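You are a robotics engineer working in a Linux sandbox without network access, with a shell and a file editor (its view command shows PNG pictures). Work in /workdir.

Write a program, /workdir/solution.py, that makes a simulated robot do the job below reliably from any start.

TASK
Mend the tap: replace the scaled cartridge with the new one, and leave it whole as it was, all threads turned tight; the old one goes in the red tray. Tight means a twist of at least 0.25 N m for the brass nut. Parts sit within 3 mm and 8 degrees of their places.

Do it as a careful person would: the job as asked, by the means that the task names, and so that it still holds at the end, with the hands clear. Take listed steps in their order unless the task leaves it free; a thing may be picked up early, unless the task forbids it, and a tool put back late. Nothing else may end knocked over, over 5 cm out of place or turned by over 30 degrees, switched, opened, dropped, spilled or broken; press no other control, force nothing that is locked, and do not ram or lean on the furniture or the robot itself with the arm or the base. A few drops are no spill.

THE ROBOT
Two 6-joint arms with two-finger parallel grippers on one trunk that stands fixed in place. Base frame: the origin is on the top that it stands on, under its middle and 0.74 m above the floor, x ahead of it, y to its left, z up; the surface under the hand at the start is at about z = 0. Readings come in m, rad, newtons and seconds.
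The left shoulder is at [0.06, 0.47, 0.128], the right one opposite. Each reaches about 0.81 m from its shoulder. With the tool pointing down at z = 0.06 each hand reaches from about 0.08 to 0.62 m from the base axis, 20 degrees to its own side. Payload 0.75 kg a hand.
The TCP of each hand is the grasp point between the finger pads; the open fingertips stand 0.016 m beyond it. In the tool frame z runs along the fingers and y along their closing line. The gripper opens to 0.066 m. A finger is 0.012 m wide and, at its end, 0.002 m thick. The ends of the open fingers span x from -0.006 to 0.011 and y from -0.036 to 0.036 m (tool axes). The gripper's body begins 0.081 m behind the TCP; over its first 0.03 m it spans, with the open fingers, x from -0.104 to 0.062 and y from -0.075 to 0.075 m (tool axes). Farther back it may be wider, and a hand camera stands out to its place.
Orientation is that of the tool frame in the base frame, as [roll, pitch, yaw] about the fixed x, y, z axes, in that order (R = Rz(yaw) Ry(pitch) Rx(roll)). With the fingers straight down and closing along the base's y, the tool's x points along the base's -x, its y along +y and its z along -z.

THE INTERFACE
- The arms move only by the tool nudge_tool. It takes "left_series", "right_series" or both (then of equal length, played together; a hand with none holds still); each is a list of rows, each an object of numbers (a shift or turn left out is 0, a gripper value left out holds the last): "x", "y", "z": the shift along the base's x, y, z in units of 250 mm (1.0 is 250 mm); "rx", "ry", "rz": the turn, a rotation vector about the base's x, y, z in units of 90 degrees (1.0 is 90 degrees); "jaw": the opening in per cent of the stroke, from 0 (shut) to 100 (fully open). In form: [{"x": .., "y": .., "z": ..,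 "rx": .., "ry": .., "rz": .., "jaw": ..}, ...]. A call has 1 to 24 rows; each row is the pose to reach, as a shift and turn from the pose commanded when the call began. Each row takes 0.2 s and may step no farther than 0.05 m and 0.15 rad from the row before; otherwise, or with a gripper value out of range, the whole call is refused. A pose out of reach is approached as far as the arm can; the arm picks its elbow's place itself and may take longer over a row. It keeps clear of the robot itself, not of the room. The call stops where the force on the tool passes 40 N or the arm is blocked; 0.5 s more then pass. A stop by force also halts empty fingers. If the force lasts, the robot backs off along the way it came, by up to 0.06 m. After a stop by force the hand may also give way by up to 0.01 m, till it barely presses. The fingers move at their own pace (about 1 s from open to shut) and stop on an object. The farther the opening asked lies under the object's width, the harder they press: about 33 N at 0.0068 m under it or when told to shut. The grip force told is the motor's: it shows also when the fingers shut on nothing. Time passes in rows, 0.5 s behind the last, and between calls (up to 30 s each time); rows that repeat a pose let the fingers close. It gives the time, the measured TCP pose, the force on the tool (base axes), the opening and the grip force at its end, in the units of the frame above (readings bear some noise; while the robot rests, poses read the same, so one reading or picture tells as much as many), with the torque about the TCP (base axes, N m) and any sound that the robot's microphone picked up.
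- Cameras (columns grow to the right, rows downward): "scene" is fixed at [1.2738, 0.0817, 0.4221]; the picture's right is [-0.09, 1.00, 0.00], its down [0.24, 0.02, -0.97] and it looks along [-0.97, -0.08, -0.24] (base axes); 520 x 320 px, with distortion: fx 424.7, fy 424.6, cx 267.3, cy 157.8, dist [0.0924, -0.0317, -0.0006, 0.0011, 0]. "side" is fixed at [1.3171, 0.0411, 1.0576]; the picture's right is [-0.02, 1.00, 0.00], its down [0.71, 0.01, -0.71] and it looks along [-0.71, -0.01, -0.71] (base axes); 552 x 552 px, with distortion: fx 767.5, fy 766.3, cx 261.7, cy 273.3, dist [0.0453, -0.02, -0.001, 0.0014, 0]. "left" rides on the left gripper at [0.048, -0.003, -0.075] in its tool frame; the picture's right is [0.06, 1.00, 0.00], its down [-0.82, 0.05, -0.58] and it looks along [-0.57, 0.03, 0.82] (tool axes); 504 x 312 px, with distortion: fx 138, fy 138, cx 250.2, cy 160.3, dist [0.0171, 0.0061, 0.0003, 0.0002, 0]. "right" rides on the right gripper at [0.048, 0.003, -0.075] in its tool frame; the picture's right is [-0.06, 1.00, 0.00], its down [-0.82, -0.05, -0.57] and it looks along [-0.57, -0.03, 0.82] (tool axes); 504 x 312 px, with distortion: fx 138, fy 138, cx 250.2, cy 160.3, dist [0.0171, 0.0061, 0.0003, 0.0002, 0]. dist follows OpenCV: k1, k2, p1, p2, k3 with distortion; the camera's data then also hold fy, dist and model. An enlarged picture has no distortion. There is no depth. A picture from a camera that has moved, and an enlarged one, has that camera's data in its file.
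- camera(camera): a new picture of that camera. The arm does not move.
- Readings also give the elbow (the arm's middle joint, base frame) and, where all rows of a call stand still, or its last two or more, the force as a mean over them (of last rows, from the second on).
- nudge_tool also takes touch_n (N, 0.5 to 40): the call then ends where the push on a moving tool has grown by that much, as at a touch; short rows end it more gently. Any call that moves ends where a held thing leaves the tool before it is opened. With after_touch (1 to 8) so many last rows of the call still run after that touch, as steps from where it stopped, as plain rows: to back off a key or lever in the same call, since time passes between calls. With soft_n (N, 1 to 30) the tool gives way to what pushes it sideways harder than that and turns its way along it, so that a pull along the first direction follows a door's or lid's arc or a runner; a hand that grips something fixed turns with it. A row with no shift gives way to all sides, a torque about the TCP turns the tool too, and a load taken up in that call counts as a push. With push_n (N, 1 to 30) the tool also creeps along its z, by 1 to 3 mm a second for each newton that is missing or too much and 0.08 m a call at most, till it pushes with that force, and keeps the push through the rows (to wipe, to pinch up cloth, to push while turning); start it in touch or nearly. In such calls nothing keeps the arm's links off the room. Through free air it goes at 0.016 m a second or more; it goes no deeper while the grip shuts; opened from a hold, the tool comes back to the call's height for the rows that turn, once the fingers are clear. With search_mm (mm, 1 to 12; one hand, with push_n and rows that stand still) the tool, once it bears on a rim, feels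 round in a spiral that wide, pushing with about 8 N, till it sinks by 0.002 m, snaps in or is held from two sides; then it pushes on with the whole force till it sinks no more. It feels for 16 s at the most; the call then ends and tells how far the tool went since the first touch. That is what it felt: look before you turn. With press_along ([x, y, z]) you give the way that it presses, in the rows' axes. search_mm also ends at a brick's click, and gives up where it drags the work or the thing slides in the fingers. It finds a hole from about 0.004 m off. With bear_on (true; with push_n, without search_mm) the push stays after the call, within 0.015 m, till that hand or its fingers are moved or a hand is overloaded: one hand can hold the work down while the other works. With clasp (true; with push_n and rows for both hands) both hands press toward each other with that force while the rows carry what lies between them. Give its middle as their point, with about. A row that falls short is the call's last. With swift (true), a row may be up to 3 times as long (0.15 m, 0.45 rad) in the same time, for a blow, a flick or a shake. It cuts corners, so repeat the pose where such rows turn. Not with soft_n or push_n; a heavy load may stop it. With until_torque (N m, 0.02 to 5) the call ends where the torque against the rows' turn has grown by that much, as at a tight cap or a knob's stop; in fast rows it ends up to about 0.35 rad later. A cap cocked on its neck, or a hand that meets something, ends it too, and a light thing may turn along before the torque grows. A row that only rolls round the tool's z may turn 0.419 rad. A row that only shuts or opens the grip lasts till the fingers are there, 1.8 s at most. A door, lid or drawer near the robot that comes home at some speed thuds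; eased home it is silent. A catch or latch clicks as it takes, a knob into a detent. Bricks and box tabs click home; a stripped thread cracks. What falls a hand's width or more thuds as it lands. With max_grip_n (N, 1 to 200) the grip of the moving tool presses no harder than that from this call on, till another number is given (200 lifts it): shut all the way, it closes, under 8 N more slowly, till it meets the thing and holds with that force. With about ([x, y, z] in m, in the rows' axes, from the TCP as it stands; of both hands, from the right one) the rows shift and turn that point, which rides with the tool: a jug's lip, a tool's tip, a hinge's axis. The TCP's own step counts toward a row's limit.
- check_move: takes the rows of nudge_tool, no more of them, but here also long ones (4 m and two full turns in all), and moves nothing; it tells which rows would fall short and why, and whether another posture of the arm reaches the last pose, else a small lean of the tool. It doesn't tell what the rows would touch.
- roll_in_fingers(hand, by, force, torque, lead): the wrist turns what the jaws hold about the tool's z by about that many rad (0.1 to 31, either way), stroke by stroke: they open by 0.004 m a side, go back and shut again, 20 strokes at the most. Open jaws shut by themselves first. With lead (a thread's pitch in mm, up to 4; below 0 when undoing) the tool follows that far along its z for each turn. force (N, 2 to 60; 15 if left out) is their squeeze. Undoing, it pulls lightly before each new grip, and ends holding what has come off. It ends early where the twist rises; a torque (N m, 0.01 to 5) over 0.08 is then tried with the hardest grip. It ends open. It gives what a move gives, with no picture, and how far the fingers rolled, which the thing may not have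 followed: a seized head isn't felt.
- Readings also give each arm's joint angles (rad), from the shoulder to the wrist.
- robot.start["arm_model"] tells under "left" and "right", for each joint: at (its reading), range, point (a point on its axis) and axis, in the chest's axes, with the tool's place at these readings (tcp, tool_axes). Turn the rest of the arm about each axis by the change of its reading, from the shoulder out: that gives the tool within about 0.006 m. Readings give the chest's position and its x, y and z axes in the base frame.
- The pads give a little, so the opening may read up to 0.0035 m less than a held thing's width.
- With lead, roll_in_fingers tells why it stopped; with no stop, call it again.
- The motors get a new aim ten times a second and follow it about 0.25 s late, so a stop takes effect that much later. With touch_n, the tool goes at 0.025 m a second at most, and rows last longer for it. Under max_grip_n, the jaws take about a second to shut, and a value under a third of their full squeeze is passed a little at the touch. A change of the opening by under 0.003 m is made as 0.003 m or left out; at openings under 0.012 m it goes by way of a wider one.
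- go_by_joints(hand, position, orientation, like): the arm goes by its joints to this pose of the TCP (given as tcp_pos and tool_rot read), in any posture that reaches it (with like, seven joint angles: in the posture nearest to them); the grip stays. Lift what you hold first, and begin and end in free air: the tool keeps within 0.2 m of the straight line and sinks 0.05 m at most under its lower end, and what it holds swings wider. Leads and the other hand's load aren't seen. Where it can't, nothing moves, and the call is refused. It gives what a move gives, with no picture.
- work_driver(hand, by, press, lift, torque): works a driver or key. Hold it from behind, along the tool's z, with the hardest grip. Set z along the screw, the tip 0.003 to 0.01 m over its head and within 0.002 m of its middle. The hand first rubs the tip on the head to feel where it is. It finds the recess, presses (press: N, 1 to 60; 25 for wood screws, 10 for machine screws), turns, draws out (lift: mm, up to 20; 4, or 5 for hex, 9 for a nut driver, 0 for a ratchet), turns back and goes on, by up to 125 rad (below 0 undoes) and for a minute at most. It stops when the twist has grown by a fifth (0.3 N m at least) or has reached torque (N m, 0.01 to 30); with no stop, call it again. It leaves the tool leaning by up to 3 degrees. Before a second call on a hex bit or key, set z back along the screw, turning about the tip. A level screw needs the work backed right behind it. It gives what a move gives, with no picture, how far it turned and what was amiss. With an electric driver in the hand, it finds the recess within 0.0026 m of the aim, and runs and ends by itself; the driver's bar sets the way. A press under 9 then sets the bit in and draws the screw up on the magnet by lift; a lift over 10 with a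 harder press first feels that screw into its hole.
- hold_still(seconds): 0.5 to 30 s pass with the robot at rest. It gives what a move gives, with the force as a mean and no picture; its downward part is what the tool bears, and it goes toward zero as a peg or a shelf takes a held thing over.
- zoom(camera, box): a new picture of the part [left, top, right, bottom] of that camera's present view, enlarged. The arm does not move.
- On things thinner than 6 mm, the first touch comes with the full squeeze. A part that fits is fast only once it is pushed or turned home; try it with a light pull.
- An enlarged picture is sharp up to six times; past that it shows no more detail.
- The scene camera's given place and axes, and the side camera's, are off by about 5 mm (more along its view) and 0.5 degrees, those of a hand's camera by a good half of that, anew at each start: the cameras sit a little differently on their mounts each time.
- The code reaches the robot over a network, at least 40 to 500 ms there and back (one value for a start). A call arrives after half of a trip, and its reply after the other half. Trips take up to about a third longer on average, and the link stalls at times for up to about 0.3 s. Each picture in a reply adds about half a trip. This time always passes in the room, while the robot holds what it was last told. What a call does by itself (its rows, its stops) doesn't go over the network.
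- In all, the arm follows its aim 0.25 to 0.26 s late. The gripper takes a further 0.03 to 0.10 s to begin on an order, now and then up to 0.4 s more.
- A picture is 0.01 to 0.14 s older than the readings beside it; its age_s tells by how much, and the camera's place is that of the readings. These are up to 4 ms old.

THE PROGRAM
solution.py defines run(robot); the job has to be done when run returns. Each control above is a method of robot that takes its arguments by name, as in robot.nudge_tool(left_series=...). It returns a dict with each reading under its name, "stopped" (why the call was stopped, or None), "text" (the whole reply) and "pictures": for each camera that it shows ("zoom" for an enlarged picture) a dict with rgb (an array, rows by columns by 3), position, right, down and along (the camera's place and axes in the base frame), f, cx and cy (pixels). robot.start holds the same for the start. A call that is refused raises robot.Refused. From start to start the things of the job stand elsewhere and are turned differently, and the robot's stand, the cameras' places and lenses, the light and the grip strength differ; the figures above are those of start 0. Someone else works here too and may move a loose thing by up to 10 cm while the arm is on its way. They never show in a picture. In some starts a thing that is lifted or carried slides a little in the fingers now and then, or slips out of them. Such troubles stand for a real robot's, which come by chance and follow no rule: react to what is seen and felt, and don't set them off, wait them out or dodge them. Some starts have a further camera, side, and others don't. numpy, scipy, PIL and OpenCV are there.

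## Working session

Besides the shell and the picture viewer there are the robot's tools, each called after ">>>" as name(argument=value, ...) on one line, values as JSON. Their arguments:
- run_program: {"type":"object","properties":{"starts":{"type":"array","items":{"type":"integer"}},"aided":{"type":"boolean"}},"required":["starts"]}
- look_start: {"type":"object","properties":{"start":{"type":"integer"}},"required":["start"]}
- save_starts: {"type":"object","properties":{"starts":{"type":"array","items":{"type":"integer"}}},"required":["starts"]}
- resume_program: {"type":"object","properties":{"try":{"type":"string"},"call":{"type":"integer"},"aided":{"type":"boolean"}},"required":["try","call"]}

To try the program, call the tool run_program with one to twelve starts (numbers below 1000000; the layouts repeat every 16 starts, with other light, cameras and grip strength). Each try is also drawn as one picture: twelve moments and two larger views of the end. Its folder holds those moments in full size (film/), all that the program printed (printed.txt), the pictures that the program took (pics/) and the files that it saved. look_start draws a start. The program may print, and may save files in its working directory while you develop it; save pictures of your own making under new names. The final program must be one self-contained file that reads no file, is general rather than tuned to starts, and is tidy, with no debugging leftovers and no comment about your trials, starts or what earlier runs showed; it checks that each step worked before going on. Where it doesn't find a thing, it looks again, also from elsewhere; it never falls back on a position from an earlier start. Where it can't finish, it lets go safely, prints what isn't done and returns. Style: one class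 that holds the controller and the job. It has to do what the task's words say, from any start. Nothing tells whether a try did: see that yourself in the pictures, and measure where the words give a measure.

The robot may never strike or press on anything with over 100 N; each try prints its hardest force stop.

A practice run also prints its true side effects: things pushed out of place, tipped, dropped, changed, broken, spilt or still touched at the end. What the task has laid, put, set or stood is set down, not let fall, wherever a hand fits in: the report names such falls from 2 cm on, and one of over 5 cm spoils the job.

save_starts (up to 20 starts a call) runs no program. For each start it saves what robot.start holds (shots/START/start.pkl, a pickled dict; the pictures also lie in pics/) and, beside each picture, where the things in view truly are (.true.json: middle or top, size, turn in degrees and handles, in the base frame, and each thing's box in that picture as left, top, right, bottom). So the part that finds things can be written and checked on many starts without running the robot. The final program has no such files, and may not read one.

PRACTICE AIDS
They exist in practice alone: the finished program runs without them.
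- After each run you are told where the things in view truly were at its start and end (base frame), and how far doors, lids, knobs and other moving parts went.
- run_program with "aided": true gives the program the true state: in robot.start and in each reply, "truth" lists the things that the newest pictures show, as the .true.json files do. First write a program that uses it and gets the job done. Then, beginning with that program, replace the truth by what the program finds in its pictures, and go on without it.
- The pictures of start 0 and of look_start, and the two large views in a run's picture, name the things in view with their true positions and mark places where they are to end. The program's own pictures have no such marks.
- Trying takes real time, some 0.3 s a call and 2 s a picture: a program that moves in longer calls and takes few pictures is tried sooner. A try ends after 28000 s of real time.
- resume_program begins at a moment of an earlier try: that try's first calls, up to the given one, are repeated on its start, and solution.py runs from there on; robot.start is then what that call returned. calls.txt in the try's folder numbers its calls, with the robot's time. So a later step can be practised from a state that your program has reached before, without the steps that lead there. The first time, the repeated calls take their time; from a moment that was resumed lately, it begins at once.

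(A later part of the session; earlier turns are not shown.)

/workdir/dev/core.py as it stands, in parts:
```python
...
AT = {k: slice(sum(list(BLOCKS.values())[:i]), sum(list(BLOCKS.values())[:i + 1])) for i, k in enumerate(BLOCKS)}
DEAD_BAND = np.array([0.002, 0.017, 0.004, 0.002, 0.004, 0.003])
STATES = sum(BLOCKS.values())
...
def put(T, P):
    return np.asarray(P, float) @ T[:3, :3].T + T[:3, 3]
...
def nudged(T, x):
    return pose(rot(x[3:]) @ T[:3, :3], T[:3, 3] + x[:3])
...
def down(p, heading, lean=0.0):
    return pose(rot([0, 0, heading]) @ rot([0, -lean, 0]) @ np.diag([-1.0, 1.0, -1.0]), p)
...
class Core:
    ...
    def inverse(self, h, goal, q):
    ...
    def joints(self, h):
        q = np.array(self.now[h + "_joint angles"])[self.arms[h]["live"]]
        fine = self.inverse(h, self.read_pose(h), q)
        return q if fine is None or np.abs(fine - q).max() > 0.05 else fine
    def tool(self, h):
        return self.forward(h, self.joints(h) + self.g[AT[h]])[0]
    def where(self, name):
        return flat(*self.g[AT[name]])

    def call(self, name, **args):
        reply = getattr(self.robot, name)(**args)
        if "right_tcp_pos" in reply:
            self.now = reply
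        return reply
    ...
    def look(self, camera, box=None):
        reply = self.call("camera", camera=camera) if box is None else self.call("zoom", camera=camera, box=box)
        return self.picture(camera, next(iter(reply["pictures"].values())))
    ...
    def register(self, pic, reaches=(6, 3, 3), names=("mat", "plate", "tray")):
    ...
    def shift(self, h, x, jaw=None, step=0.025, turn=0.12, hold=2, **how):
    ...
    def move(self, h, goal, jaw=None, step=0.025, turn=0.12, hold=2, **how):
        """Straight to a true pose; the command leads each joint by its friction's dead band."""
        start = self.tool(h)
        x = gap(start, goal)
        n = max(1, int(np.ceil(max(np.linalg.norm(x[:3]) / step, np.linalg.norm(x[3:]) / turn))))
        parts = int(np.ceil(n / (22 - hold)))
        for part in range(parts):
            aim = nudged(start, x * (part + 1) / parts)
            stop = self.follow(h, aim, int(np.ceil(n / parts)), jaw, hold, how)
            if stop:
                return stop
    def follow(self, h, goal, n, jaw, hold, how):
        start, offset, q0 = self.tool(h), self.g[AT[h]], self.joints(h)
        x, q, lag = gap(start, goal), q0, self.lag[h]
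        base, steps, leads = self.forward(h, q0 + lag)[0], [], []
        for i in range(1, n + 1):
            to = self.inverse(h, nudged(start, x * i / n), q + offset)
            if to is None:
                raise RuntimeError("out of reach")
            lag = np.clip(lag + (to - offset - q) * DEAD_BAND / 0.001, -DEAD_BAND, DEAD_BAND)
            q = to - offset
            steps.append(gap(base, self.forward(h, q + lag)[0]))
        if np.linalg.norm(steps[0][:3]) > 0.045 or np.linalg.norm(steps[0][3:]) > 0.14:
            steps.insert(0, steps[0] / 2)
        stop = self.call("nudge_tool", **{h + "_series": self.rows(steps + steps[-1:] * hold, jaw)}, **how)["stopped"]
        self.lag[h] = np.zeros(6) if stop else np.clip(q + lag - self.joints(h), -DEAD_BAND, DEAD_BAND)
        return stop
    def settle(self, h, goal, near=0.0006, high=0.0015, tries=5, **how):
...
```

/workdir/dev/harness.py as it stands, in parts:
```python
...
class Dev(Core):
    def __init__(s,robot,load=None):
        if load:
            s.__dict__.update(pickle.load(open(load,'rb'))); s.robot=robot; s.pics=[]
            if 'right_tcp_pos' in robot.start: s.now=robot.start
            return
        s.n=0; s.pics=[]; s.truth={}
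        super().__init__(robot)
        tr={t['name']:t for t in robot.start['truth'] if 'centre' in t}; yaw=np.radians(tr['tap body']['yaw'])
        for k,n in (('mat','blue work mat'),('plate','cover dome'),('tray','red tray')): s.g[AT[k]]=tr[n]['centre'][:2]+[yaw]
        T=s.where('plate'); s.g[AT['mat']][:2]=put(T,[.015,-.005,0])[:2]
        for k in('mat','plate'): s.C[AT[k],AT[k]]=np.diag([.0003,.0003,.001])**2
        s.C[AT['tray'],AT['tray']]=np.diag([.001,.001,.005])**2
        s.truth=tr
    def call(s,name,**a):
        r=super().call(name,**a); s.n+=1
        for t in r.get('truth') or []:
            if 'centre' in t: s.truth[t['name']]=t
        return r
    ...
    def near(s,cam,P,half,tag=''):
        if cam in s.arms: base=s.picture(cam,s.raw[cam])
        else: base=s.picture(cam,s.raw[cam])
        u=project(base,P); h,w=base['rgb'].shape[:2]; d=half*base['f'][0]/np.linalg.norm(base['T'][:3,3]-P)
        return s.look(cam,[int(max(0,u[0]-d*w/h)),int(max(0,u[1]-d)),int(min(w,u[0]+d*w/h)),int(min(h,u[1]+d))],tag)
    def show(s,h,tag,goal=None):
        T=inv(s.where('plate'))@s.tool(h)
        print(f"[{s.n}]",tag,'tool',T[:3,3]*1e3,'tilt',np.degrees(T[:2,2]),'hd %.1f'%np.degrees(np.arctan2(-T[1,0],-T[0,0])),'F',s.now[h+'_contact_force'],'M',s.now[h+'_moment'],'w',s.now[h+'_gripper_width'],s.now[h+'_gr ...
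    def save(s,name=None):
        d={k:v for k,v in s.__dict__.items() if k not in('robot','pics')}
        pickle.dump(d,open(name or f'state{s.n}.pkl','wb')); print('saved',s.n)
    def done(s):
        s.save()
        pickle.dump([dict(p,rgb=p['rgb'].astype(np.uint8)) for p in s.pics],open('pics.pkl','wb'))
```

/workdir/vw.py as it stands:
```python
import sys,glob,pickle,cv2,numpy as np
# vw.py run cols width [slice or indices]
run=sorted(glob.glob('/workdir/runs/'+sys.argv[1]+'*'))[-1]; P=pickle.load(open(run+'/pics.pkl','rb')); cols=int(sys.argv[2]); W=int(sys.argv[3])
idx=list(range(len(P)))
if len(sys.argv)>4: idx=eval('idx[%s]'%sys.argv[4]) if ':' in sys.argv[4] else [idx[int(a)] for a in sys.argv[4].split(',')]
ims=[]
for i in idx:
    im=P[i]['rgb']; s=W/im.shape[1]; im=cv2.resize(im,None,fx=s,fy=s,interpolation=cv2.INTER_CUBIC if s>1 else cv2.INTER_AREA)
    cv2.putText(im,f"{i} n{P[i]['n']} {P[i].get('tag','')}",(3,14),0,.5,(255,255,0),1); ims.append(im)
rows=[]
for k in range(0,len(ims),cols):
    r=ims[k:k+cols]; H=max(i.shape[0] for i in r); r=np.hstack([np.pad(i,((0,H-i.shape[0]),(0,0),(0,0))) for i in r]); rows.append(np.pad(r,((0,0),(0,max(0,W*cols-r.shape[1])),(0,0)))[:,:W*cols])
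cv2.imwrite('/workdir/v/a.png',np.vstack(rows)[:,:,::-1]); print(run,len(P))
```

```bash
cd /workdir; head -32 runs/009_start0/printed.txt; python3 vw.py 009 3 500 6:
```

```text
goal
      settle [ -3.   -1.1   8.4   6.6 -10.7  -0.9] [ 2.  -1.4  4.  -2.   0.1  3. ]
      settle [ -1.3  -0.8   8.5  12.9 -14.3  -3.3] [  2.  -17.    4.   -2.    1.7   3. ]
      settle [-0.1 -0.4  2.4  7.4 -1.1  3.8] [ -0.3 -17.    4.    2.   -4.   -2.1]
      settle [-0.2  0.1  0.7 -2.  -4.2  3.8] [  0.2 -17.    3.6  -2.   -4.   -3. ]
goal
      settle [ 1.5  1.4 -0.8 40.4 10.6  3.1] [-2.   3.3  4.   2.  -4.  -3. ]
      settle [ 0.2 -1.9  4.1  5.1 -3.9 -1.8] [ -2.  -17.    4.    2.   -3.5  -3. ]
      settle [-0.3 -0.3  3.6  7.8 -7.3  0. ] [ -2. -17.   4.   2.  -4.  -3.]
      settle [-0.  -0.2 -1.3 -3.2  2.2 -0.4] [ -1.9 -14.9   4.    1.2  -3.2  -2.7]
goal
      settle [  0.3  -0.6  -1.2 -14.  -34.   -9.7] [  2. -17.   4.  -2.  -4.   3.]
      settle [-1.5  1.4 -0.3 -1.1  0.3 -1.1] [  2.  -16.8   4.   -2.   -3.5   3. ]
      settle [ 0.5  0.5 -0.   1.9 -1.3 -2. ] [  2.  -12.1   2.7  -2.   -3.8   3. ]
      settle [ 0.8  0.1 -0.4 -1.7 -1.6  7.3] [ 1.1 10.9 -4.  -1.8 -3.6 -3. ]
      settle [ 0.9  0.2 -0.5  0.7 -1.4  0.7] [-1.4 17.  -4.  -1.3 -4.  -3. ]
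goal
      settle [ 0.5  1.5 -2.4  1.9 -2.2 -4. ] [-0.6 17.   1.6 -2.  -4.   2.4]
      settle [-0.   1.  -2.3 -0.3  0.  -5.8] [ 2. 17.  4. -2. -4.  3.]
      settle [-0.4 -0.  -0.6 -1.1  1.   5.6] [ 2.  15.8  4.  -2.  -4.  -2. ]
goal
      settle [  2.4  -0.4  -8.8 -12.3 -21.    0.6] [  2. -17.   4.  -2.  -4.  -3.]
      settle [-1.5  0.3  4.   0.7 -8.2 -2.4] [  2.  -17.    4.   -2.   -2.8   2.8]
      settle [-0.2 -0.   4.  10.8 -5.6 -4.4] [  0.7 -17.    4.    2.   -3.4   3. ]
      settle [ 0.4  0.4  3.6 11.8 -6.6  1.6] [ -2.  -17.    4.    2.   -4.    0.8]
      settle [-0.4 -1.   3.1  1.2 -5.6  2.4] [ -1.7 -17.    4.   -1.1  -4.   -3. ]
[-1.6 -0.1 -0.   3.8  0.9  0.2] [-0.7 -2.9  0.4 -1.  -1.6 -0.6]
      settle [ 0.9  2.1  1.8  3.9 -2.8  2.7] [ 1.7 17.  -4.  -1.1  4.  -3. ]
      settle [ 0.5  0.6  0.2  1.9 -0.5  0.8] [ 1.9 17.  -4.   1.8  4.  -3. ]
      settle [-0.8 -0.5 -0.6 -0.2  3.2 -1.9] [ 1.2 11.9  4.   2.  -0.  -1.1]
      settle [ 0.4 -1.3 -3.3 -8.6  0.5 -2.2] [  0.2 -17.    4.   -2.   -4.    3. ]
      settle [-0.2 -1.4  5.3 -2.4 -3.5  1.7] [ -0.  -17.   -4.   -2.    4.    0.3]
/workdir/runs/009_start0 15
```

View /workdir/v/a.png

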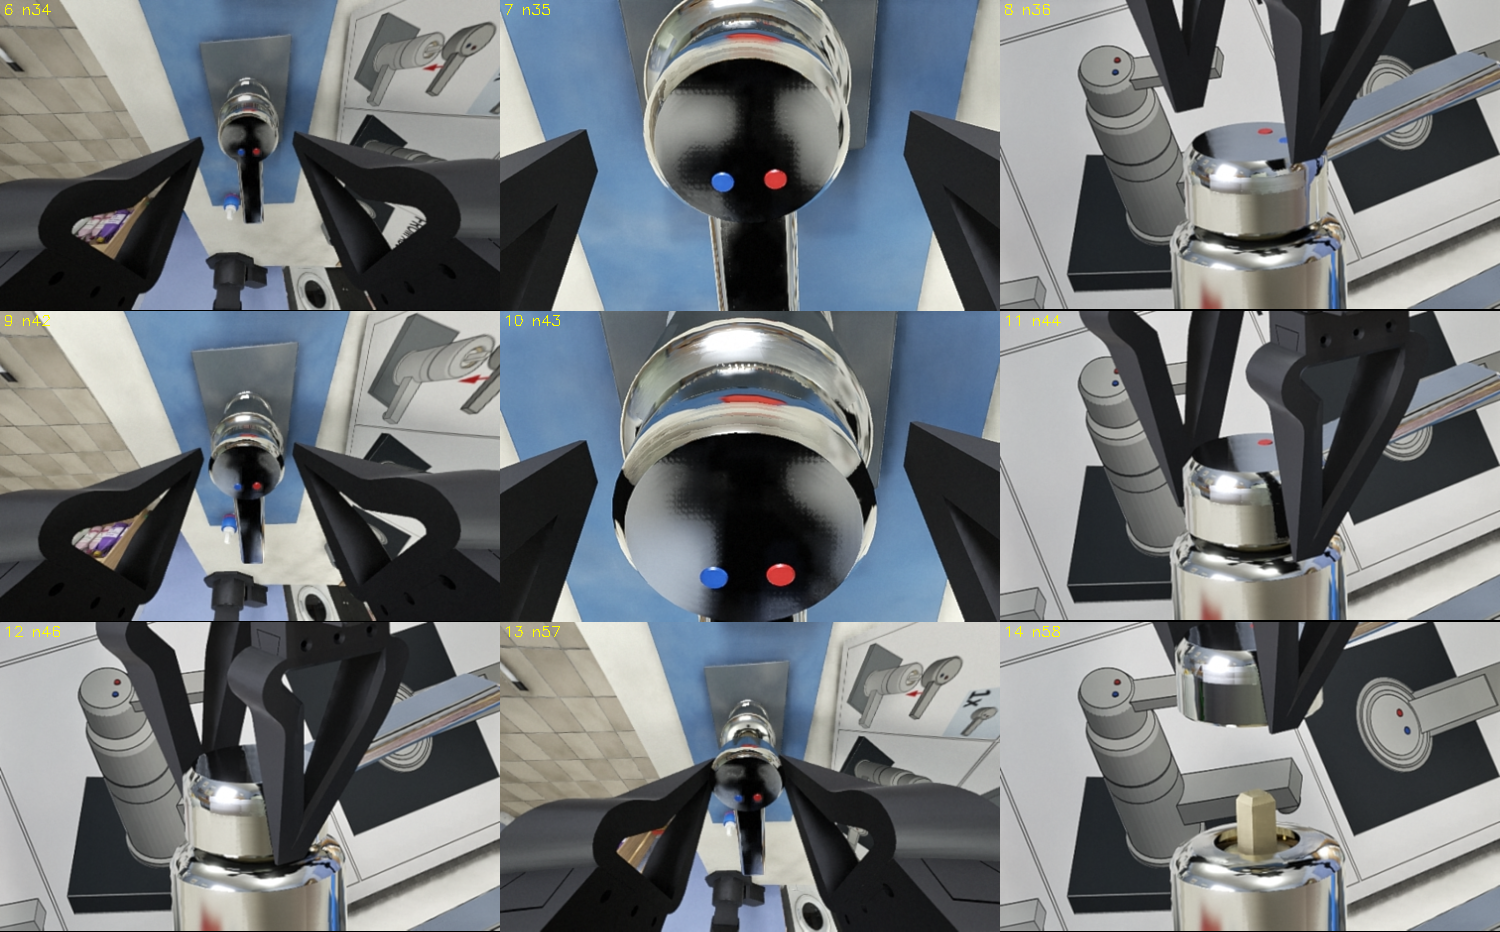

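```bash
cd /workdir/dev; python3 - <<'E'
s=open('core.py').read()
s=s.replace("""        parts = int(np.ceil(n / (22 - hold)))
""","""        n = int(np.ceil(1.4 * n)) if n > 1 else 1
        parts = int(np.ceil(n / (22 - hold)))
""")
s=s.replace("to = self.inverse(h, nudged(start, x * i / n), q + offset)","to = self.inverse(h, nudged(start, x * np.sin(np.pi / 2 * i / n)), q + offset)")
s=s.replace("""        self.lag[h] = np.zeros(6) if stop else np.clip(q + lag - self.joints(h), -DEAD_BAND, DEAD_BAND)
""","""        end = self.joints(h)
        dragged = (end - q0) * np.sign(lag) > 0.004
        self.lag[h] = np.zeros(6) if stop else np.where(dragged, lag, np.clip(q + lag - end, -DEAD_BAND, DEAD_BAND))
""").replace("[0.002, 0.017, 0.004, 0.002, 0.004, 0.003]","[0.002, 0.018, 0.004, 0.002, 0.004, 0.003]")
open('core.py','w').write(s)
E
cat > ../solution.py <<'E'
import sys; sys.path.insert(0,'/workdir/dev')
from harness import *
def run(robot):
    b=Dev(robot,'/workdir/runs/009_start0/state36.pkl'); h='right'; b.verbose=True
    try:
        T=b.where('plate'); c=T[:3,3]; yaw=b.g[AT['plate']][2]; P=lambda x,y,z:put(T,[x,y,z])
        b.settle(h,down(P(0,0,.143),yaw)); b.show(h,'at')
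        b.shift(h,[0,0,0],jaw=0,hold=6); b.show(h,'grip'); z0=b.tool(h)[2,3]
        b.move(h,down(P(0,0,.17),yaw),step=.005); b.show(h,'up')
        b.move(h,down(P(0,.04,.18),yaw)); b.move(h,down(P(.13,.07,.18),yaw)); zt=z0-.122+.008
        b.settle(h,down(P(.13,.07,zt+.015),yaw)); b.show(h,'over %.4f'%zt); b.register(b.look(h))
        for i in range(8):
            b.shift(h,[0,0,-.004]); b.show(h,'down'); print(b.now[h+'_mean force'])
        b.shift(h,[0,0,0],jaw=.066,hold=6); b.show(h,'open'); b.move(h,down(P(.13,.07,.1),yaw)); b.look(h); b.near('scene',P(.15,.07,.02),.05); b.near('side',P(.15,.07,.02),.07); print(b.truth['tap lever'])
        hd=yaw-np.pi/2
        b.move(h,down(P(.13,.07,.18),yaw)); b.move(h,down(P(0,.03,.18),hd)); b.settle(h,down(P(0,0,.16),hd)); b.register(b.look(h)); b.look(h,[180,100,320,190])
        b.settle(h,down(P(0,0,.138),hd)); b.settle(h,down(P(0,0,.112),hd)); b.show(h,'dome'); b.register(b.look(h)); b.look(h,[180,100,320,190]);b.near('scene',P(0,0,.11),.05)
        for k in ('cover dome','brass nut','scaled cartridge'): print(b.truth.get(k))
        b.save()
        r=b.call('roll_in_fingers',hand=h,by=-20,force=15,lead=-1.5); b.show(h,'roll'); print(r.keys()); b.look(h); b.near('scene',P(0,0,.11),.05); print(b.truth['cover dome'])
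    finally: b.done()
E
```

```text
(no output)
```

>>> resume_program(try="runs/009_start0", call=36, aided=true)

```text
start 0: the program ran to its end; ended at 195 s after 40 calls; force stops 0; side effects: none; picture: runs/010_start0/film.png
truly, at the start (base frame, m): new cartridge middle [0.331, 0.107, 0.039], turned 154.0 degrees; cover dome middle [0.453, -0.092, 0.104], turned 135.0 degrees; tap lever middle [0.427, -0.066, 0.14], turned 135.0 degrees; red tray top [0.559, -0.233, 0.012], turned 135.0 degrees; tap leaflet middle [0.196, -0.208, 0.133], turned 148.0 degrees; tap body middle [0.433, -0.072, 0.054], turned 135.0 degrees; blue work mat middle [0.445, -0.078, 0.004], turned 135.0 degrees; red tray middle [0.559, -0.233, 0.018], turned 135.0 degrees
truly, at the end (base frame, m): new cartridge middle [0.331, 0.107, 0.039], turned 154.0 degrees; cover dome middle [0.452, -0.092, 0.104], turned -7.0 degrees; brass nut middle [0.453, -0.091, 0.102], turned 134.0 degrees; tap lever middle [0.287, -0.023, 0.026], turned 135.0 degrees; scaled cartridge middle [0.453, -0.091, 0.105], turned 134.0 degrees; red tray top [0.559, -0.233, 0.012], turned 135.0 degrees; tap body middle [0.433, -0.071, 0.054], turned 134.0 degrees; blue work mat middle [0.446, -0.078, 0.004], turned 135.0 degrees; red tray middle [0.559, -0.233, 0.018], turned 135.0 degrees; tap leaflet middle [0.196, -0.208, 0.133], turned 148.0 degrees; green draining board middle [0.349, -0.265, -0.138], turned 45.0 degrees; face disc middle [0.523, -0.003, -0.31], turned 45.0 degrees; dust filter middle [0.614, -0.098, -0.318], turned 45.0 degrees
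 33.1  
[0.1, 0.9, 0.53]
[54] down tool [130.9  69.7  31.1] tilt [-0.1 -0.6] hd 0.2 F [0.0, 1.8, 0.2] M [-0.09, -0.01, -0.01] w 0.0453 33.0  
[0.26, 1.02, 0.68]
[55] down tool [130.9  70.2  29.3] tilt [ 0.  -0.7] hd 0.1 F [-1.1, -0.4, 10.8] M [-0.28, 0.27, 0.04] w 0.0453 33.0  
[-0.33, -0.47, 10.35]
[56] down tool [130.9  69.9  28.8] tilt [ 0.  -0.9] hd 0.1 F [-0.4, -2.3, 14.9] M [-0.26, 0.28, 0.0] w 0.0453 32.8  
[-0.9, -1.74, 14.13]
[57] down tool [130.9  69.6  28.7] tilt [ 0.  -0.9] hd 0.1 F [-3.8, -6.0, 19.7] M [-0.32, 0.25, 0.03] w 0.0453 33.5  
[-3.71, -5.45, 20.13]
[58] open tool [132.7  69.6  23. ] tilt [-0.  -0.9] hd -0.8 F [-4.6, -5.4, 8.6] M [0.52, -0.66, -0.24] w 0.0648 0.0  
{'name': 'tap lever', 'centre': [0.287, -0.023, 0.026], 'size': [0.118, 0.046, 0.035], 'yaw': 135.0, 'tilt': 0, 'foot_top_z': [0.008, 0.043]}
      settle [ 122.8  -51.4   -9.4    5.6  -30.4 -996.4] [0. 0. 0. 0. 0. 0.]
      settle [ 1.9  2.4  0.2 25.  11.2 -6. ] [-2.  18.  -4.  -2.   1.9  3. ]
      settle [ 0.4 -0.1  0.4 -1.8  2.5  1.4] [-2. 18. -4.  2. -4. -0.]
      settle [-0.1 -0.2  1.  -5.9 -2.4 -0.8] [  0.  -10.1   4.    2.   -4.   -3. ]
[70] dome tool [  0.1  -0.3 111. ] tilt [ 0.3 -0.1] hd -90.0 F [4.9, 4.2, 0.8] M [-0.05, 0.04, 0.03] w 0.066 0.1  stops so far: 2
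{'name': 'cover dome', 'centre': [0.453, -0.091, 0.104], 'size': [0.056, 0.056, 0.032], 'yaw': 134.0, 'tilt': 0, 'foot_top_z': [0.088, 0.12]}
{'name': 'brass nut', 'centre': [0.453, -0.091, 0.102], 'size': [0.05, 0.05, 0.02], 'yaw': 134.0, 'tilt': 0, 'foot_top_z': [0.092, 0.112]}
{'name': 'scaled cartridge', 'centre': [0.453, -0.091, 0.105], 'size': [0.035, 0.035, 0.062], 'yaw': 134.0, 'tilt': 0, 'foot_top_z': [0.074, 0.136]}
saved 73
[74] roll tool [-0.7 -0.7 95.1] tilt [ 0.  -0.7] hd 56.3 F [-1.6, -1.6, -0.5] M [0.0, 0.0, 0.0] w 0.066 0.1  stops so far: 2 fingers rolled: -3.962 strokes: 5
dict_keys(['stopped', 'text', 't', 'left_tcp_pos', 'left_tool_rot', 'left_contact_force', 'left_mean force', 'left_moment', 'left_gripper_width', 'left_grasp_force', 'left_joint angles', 'left_elbow', 'right_tcp_pos', 'right_tool_rot', 'right_contact_force', 'right_mean force', 'right_moment', 'right_gripper_width', 'right_grasp_force', 'right_joint angles', 'right_elbow', 'chest position', 'chest axes', 'stops so far', 'fingers rolled', 'strokes', 'truth', 'pictures'])
{'name': 'cover dome', 'centre': [0.452, -0.092, 0.104], 'size': [0.056, 0.056, 0.032], 'yaw': -7.0, 'tilt': 0, 'foot_top_z': [0.088, 0.12]}
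saved 76
```

```bash
cd /workdir; head -28 runs/010_start0/printed.txt; python3 vw.py 010 4 440
```

```text
      settle [-0.9  0.2  4.8  3.1  2.1 -1.8] [ -0.3 -18.    4.   -2.   -4.   -3. ]
      settle [ 1.1  0.2 -0.7 -0.  -4.4  3.1] [ -0.2 -16.5  -4.    2.    4.    3. ]
      settle [-0.1 -0.5 -1.2 -4.   2.2 -4. ] [-0.3 13.  -4.  -2.  -4.  -3. ]
[39] at tool [  0.3  -0.4 144.2] tilt [ 0.1 -0.3] hd 0.2 F [-4.3, -3.6, -1.2] M [0.1, -0.04, -0.03] w 0.066 0.1  
[40] grip tool [ -0.2  -0.3 144.2] tilt [-0.  -0.1] hd 0.2 F [-0.8, -1.6, 2.7] M [0.17, -0.06, -0.05] w 0.0453 33.0  
[41] up tool [  0.1  -0.  170.5] tilt [0. 0.] hd 0.0 F [-4.7, -5.8, -3.2] M [0.03, -0.05, 0.0] w 0.0453 33.0  heard: pop
      settle [ 2.4  3.2 -3.1 -8.9  5.3  2.4] [-2. 18.  4.  2. -4. -3.]
      settle [ 1.3  2.4  2.7  7.4 -6.6  2.4] [-1.  18.  -4.  -0.1  4.  -3. ]
      settle [-0.4 -0.9 -1.4 -1.7  0.2 -5.4] [ 1.   4.3 -4.  -2.  -2.3 -3. ]
      settle [-0.4 -0.9 -1.5 -2.7  1.5  1.6] [ 0.9 -6.   4.  -2.  -4.   3. ]
      settle [-0.9 -0.3 -0.5 -1.   3.9 -5.2] [ 0.8  3.5  4.   1.  -2.9 -2.3]
[48] over 0.0302 tool [129.5  69.1  45.7] tilt [-0.1 -0.2] hd 0.3 F [1.4, 1.8, -1.3] M [-0.07, -0.01, 0.03] w 0.0453 32.7  
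[50] down tool [130.6  70.7  42.9] tilt [-0.1 -0.2] hd 0.3 F [1.0, 2.1, -0.4] M [-0.11, 0.0, 0.01] w 0.0453 32.5  
[0.91, 1.89, 0.58]
[51] down tool [131.   69.9  41.7] tilt [-0.  -0.6] hd 0.4 F [0.6, 0.6, -1.0] M [-0.09, 0.01, -0.03] w 0.0453 33.3  
[0.72, 0.94, 0.58]
[52] down tool [130.8  70.5  38.1] tilt [-0.  -0.4] hd 0.2 F [1.3, 0.1, 0.6] M [-0.08, 0.0, 0.0] w 0.0453 33.0  
[0.33, 0.59, 0.03]
[53] down tool [131.   69.8  34.6] tilt [-0.  -0.6] hd 0.2 F [0.8, 1.5, 1.1] M [-0.12, 0.05, -0.02] w 0.0453 33.1  
[0.1, 0.9, 0.53]
[54] down tool [130.9  69.7  31.1] tilt [-0.1 -0.6] hd 0.2 F [0.0, 1.8, 0.2] M [-0.09, -0.01, -0.01] w 0.0453 33.0  
[0.26, 1.02, 0.68]
[55] down tool [130.9  70.2  29.3] tilt [ 0.  -0.7] hd 0.1 F [-1.1, -0.4, 10.8] M [-0.28, 0.27, 0.04] w 0.0453 33.0  
[-0.33, -0.47, 10.35]
[56] down tool [130.9  69.9  28.8] tilt [ 0.  -0.9] hd 0.1 F [-0.4, -2.3, 14.9] M [-0.26, 0.28, 0.0] w 0.0453 32.8  
[-0.9, -1.74, 14.13]
[57] down tool [130.9  69.6  28.7] tilt [ 0.  -0.9] hd 0.1 F [-3.8, -6.0, 19.7] M [-0.32, 0.25, 0.03] w 0.0453 33.5  
[-3.71, -5.45, 20.13]
/workdir/runs/010_start0 11
```

View /workdir/v/a.png

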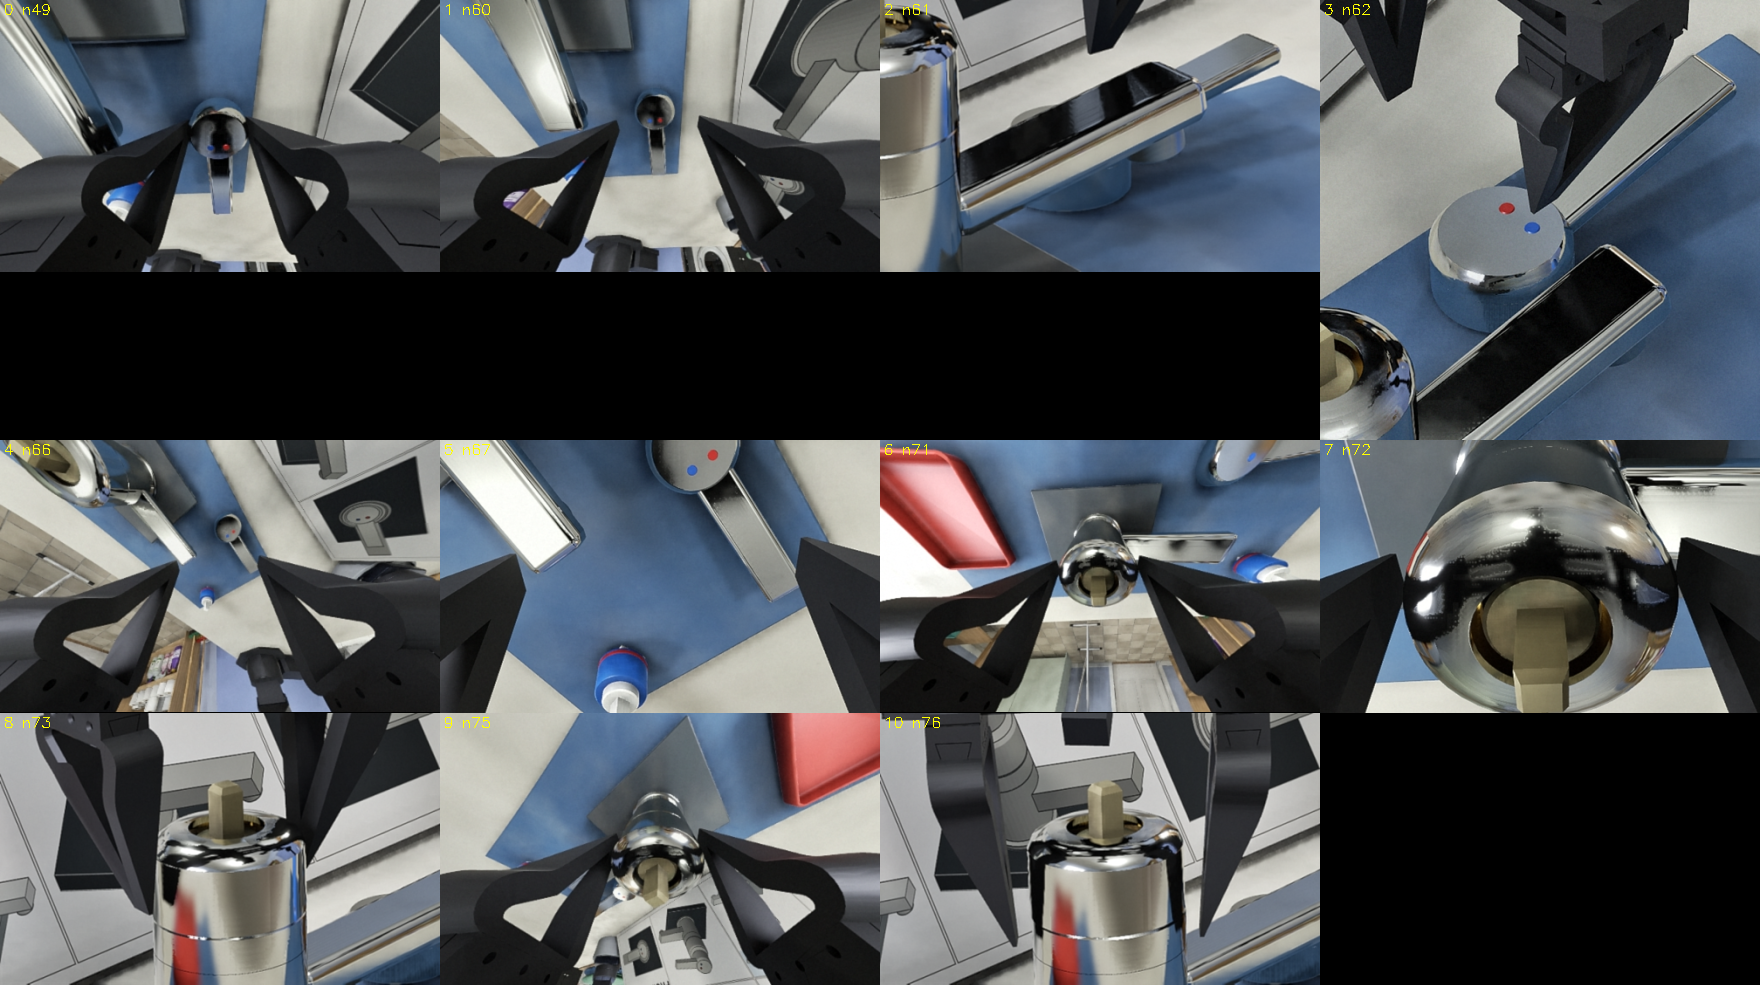

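```bash
cd /workdir; sed -n 20,40p runs/010_start0/calls.txt | cut -c1-200; python3 - <<'E'
s=open('dev/harness.py').read()
s=s.replace("r=super().call(name,**a); s.n+=1","r=super().call(name,**a); s.n+=1\n        if r.get('stopped'): print('   STOP',s.n,name,r['stopped'])")
open('dev/harness.py','w').write(s)
E
cat > solution.py <<'E'
import sys; sys.path.insert(0,'/workdir/dev')
from harness import *
def run(robot):
    b=Dev(robot,'/workdir/runs/010_start0/state73.pkl'); h='right'
    try:
        T=b.where('plate'); c=T[:3,3]; yaw=b.g[AT['plate']][2]; P=lambda x,y,z:put(T,[x,y,z]); hd=yaw-np.pi/2
        b.shift(h,[0,0,0],jaw=0,hold=6); b.show(h,'grip'); z0=b.tool(h)[2,3]
        for i in range(6):
            b.shift(h,[0,0,.004]); b.show(h,'pull'); print(b.truth['cover dome']['centre'],b.truth['tap body']['centre'])
        b.move(h,down(P(0,0,.168),hd),step=.005); b.show(h,'up'); b.look(h,[180,100,320,190]); b.near('scene',P(0,0,.12),.04)
        b.move(h,down(P(0,.04,.17),hd)); b.show(h,'a'); b.move(h,down(P(-.3,.06,.17),hd));b.show(h,'b');  zt=z0-.088
        b.settle(h,down(P(-.3,.06,zt+.015),hd)); b.show(h,'over %.4f'%zt); b.look(h)
        b.shift(h,[0,0,-.04],step=.003,touch_n=5); b.show(h,'touch'); print(b.now['text'][-300:])
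        b.shift(h,[0,0,0],jaw=.066,hold=6); b.show(h,'open'); b.move(h,down(P(-.3,.06,.1),hd));b.show(h,'up'); b.look(h,[180,70,320,160]); b.near('side',P(-.3,.06,.02),.04); print(b.truth['cover dome'])
        b.move(h,down(P(-.3,.06,.17),hd)); b.move(h,down(P(0,.03,.17),hd)); b.settle(h,down(P(0,0,.16),hd)); b.register(b.look(h)); b.look(h,[200,100,300,165]); b.near('scene',P(0,0,.11),.035); b.near('side',P(0,0,.11),.035)
        b.settle(h,down(P(0,0,.138),hd)); b.settle(h,down(P(0,0,.113),hd)); b.show(h,'nut'); b.register(b.look(h)); b.look(h,[180,100,320,190])
        b.save()
        r=b.call('roll_in_fingers',hand=h,by=-25,force=15,lead=-1.5); b.show(h,'roll'); b.look(h); b.near('scene',P(0,0,.11),.035); print(b.truth['brass nut'],b.truth['tap body'])
    finally: b.done()
E
```

```text
20 34.0 s nudge_tool
21 35.7 s nudge_tool
22 36.1 s camera
23 40.6 s nudge_tool
24 42.2 s nudge_tool
25 43.8 s nudge_tool
26 45.3 s nudge_tool
27 46.8 s nudge_tool
28 47.3 s camera
29 49.3 s nudge_tool
30 50.9 s nudge_tool
31 52.4 s nudge_tool
32 54.0 s nudge_tool
33 55.5 s nudge_tool
34 55.9 s camera
35 56.7 s zoom
36 57.3 s zoom
37 59.1 s nudge_tool
38 60.7 s nudge_tool
39 62.3 s nudge_tool
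40 65.0 s nudge_tool
```

>>> resume_program(try="runs/010_start0", call=73, aided=true)

```text
start 0: the program crashed; ended at 140 s after 11 calls; force stops 0; side effects: tp dome is still touched; picture: runs/011_start0/film.png
truly, at the start (base frame, m): new cartridge middle [0.331, 0.107, 0.039], turned 154.0 degrees; cover dome middle [0.453, -0.092, 0.104], turned 135.0 degrees; tap lever middle [0.427, -0.066, 0.14], turned 135.0 degrees; red tray top [0.559, -0.233, 0.012], turned 135.0 degrees; tap leaflet middle [0.196, -0.208, 0.133], turned 148.0 degrees; tap body middle [0.433, -0.072, 0.054], turned 135.0 degrees; blue work mat middle [0.445, -0.078, 0.004], turned 135.0 degrees; red tray middle [0.559, -0.233, 0.018], turned 135.0 degrees
truly, at the end (base frame, m): new cartridge middle [0.331, 0.107, 0.039], turned 154.0 degrees; cover dome middle [0.427, -0.119, 0.162], turned 134.0 degrees; brass nut middle [0.453, -0.091, 0.102], turned 134.0 degrees; tap lever middle [0.287, -0.023, 0.026], turned 135.0 degrees; scaled cartridge middle [0.453, -0.091, 0.105], turned 134.0 degrees; red tray top [0.559, -0.233, 0.012], turned 135.0 degrees; tap body middle [0.434, -0.071, 0.054], turned 134.0 degrees; blue work mat middle [0.446, -0.078, 0.004], turned 135.0 degrees; red tray middle [0.559, -0.233, 0.018], turned 135.0 degrees; tap leaflet middle [0.197, -0.208, 0.133], turned 148.0 degrees; green draining board middle [0.349, -0.265, -0.138], turned 45.0 degrees
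[74] grip tool [ -0.7   0.5 112.3] tilt [ 0.5 -0.2] hd -89.7 F [1.1, 2.6, -0.1] M [-0.02, 0.05, -0.01] w 0.0552 32.9  stops so far: 2
[75] pull tool [ -0.4   0.8 114.6] tilt [ 0.5 -0. ] hd -89.7 F [-1.7, -1.5, -3.3] M [0.07, -0.04, 0.0] w 0.0552 32.4  stops so far: 2
[0.453, -0.092, 0.107] [0.434, -0.071, 0.054]
[76] pull tool [ -0.4   0.4 120. ] tilt [ 0.5 -0.1] hd -89.7 F [-2.4, -2.2, -2.3] M [0.07, -0.03, 0.03] w 0.0552 32.7  stops so far: 2
[0.453, -0.092, 0.112] [0.434, -0.071, 0.054]
[77] pull tool [ -0.4   0.5 124.5] tilt [ 0.5 -0.1] hd -89.6 F [-2.4, -2.4, -2.7] M [0.05, 0.0, 0.02] w 0.0552 32.7  stops so far: 2
[0.453, -0.092, 0.117] [0.434, -0.071, 0.054]
[78] pull tool [ -0.4  -0.1 131.4] tilt [ 0.5 -0.6] hd -89.6 F [-3.2, -3.6, -2.8] M [0.09, -0.04, 0.0] w 0.0552 32.6  stops so far: 2
[0.453, -0.091, 0.124] [0.434, -0.071, 0.054]
[79] pull tool [ -0.6   0.1 134.9] tilt [ 0.5 -0.5] hd -89.5 F [-3.6, -2.6, -2.1] M [0.05, -0.05, 0.01] w 0.0552 33.2  stops so far: 2
[0.453, -0.092, 0.127] [0.434, -0.071, 0.054]
[80] pull tool [ -0.7  -0.3 142.6] tilt [ 0.5 -0.9] hd -89.5 F [-3.7, -4.7, -1.7] M [0.08, -0.06, -0.02] w 0.0552 33.2  stops so far: 2
[0.454, -0.091, 0.135] [0.434, -0.071, 0.054]
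[81] up tool [ -0.8  -1.2 163.2] tilt [-0.3  0.7] hd -90.3 F [-2.3, -4.3, -2.0] M [0.0, -0.03, 0.02] w 0.0552 33.2  stops so far: 2
[84] a tool [ -0.5  38.3 169.8] tilt [-0.   0.1] hd -89.7 F [4.6, 4.8, 1.2] M [-0.1, 0.06, -0.04] w 0.0552 32.7  stops so far: 2
saved 84
Traceback (most recent call last):
  File "solution.py", line 11, in run
    b.move(h,down(P(0,.04,.17),hd)); b.show(h,'a'); b.move(h,down(P(-.3,.06,.17),hd));b.show(h,'b');  zt=z0-.088
                                                    ~~~~~~^^^^^^^^^^^^^^^^^^^^^^^^^^^
  File "/workdir/dev/core.py", line 316, in move
    stop = self.follow(h, aim, int(np.ceil(n / parts)), jaw, hold, how)
  File "/workdir/dev/core.py", line 326, in follow
    raise RuntimeError("out of reach")
RuntimeError: out of reach
```

```bash
cd /workdir; R=$(ls -d runs/* | tail -1); head -12 $R/printed.txt; python3 vw.py $(basename $R) 4 400
```

```text
[74] grip tool [ -0.7   0.5 112.3] tilt [ 0.5 -0.2] hd -89.7 F [1.1, 2.6, -0.1] M [-0.02, 0.05, -0.01] w 0.0552 32.9  stops so far: 2
[75] pull tool [ -0.4   0.8 114.6] tilt [ 0.5 -0. ] hd -89.7 F [-1.7, -1.5, -3.3] M [0.07, -0.04, 0.0] w 0.0552 32.4  stops so far: 2
[0.453, -0.092, 0.107] [0.434, -0.071, 0.054]
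[76] pull tool [ -0.4   0.4 120. ] tilt [ 0.5 -0.1] hd -89.7 F [-2.4, -2.2, -2.3] M [0.07, -0.03, 0.03] w 0.0552 32.7  stops so far: 2
[0.453, -0.092, 0.112] [0.434, -0.071, 0.054]
[77] pull tool [ -0.4   0.5 124.5] tilt [ 0.5 -0.1] hd -89.6 F [-2.4, -2.4, -2.7] M [0.05, 0.0, 0.02] w 0.0552 32.7  stops so far: 2
[0.453, -0.092, 0.117] [0.434, -0.071, 0.054]
[78] pull tool [ -0.4  -0.1 131.4] tilt [ 0.5 -0.6] hd -89.6 F [-3.2, -3.6, -2.8] M [0.09, -0.04, 0.0] w 0.0552 32.6  stops so far: 2
[0.453, -0.091, 0.124] [0.434, -0.071, 0.054]
[79] pull tool [ -0.6   0.1 134.9] tilt [ 0.5 -0.5] hd -89.5 F [-3.6, -2.6, -2.1] M [0.05, -0.05, 0.01] w 0.0552 33.2  stops so far: 2
[0.453, -0.092, 0.127] [0.434, -0.071, 0.054]
[80] pull tool [ -0.7  -0.3 142.6] tilt [ 0.5 -0.9] hd -89.5 F [-3.7, -4.7, -1.7] M [0.08, -0.06, -0.02] w 0.0552 33.2  stops so far: 2
/workdir/runs/011_start0 2
```

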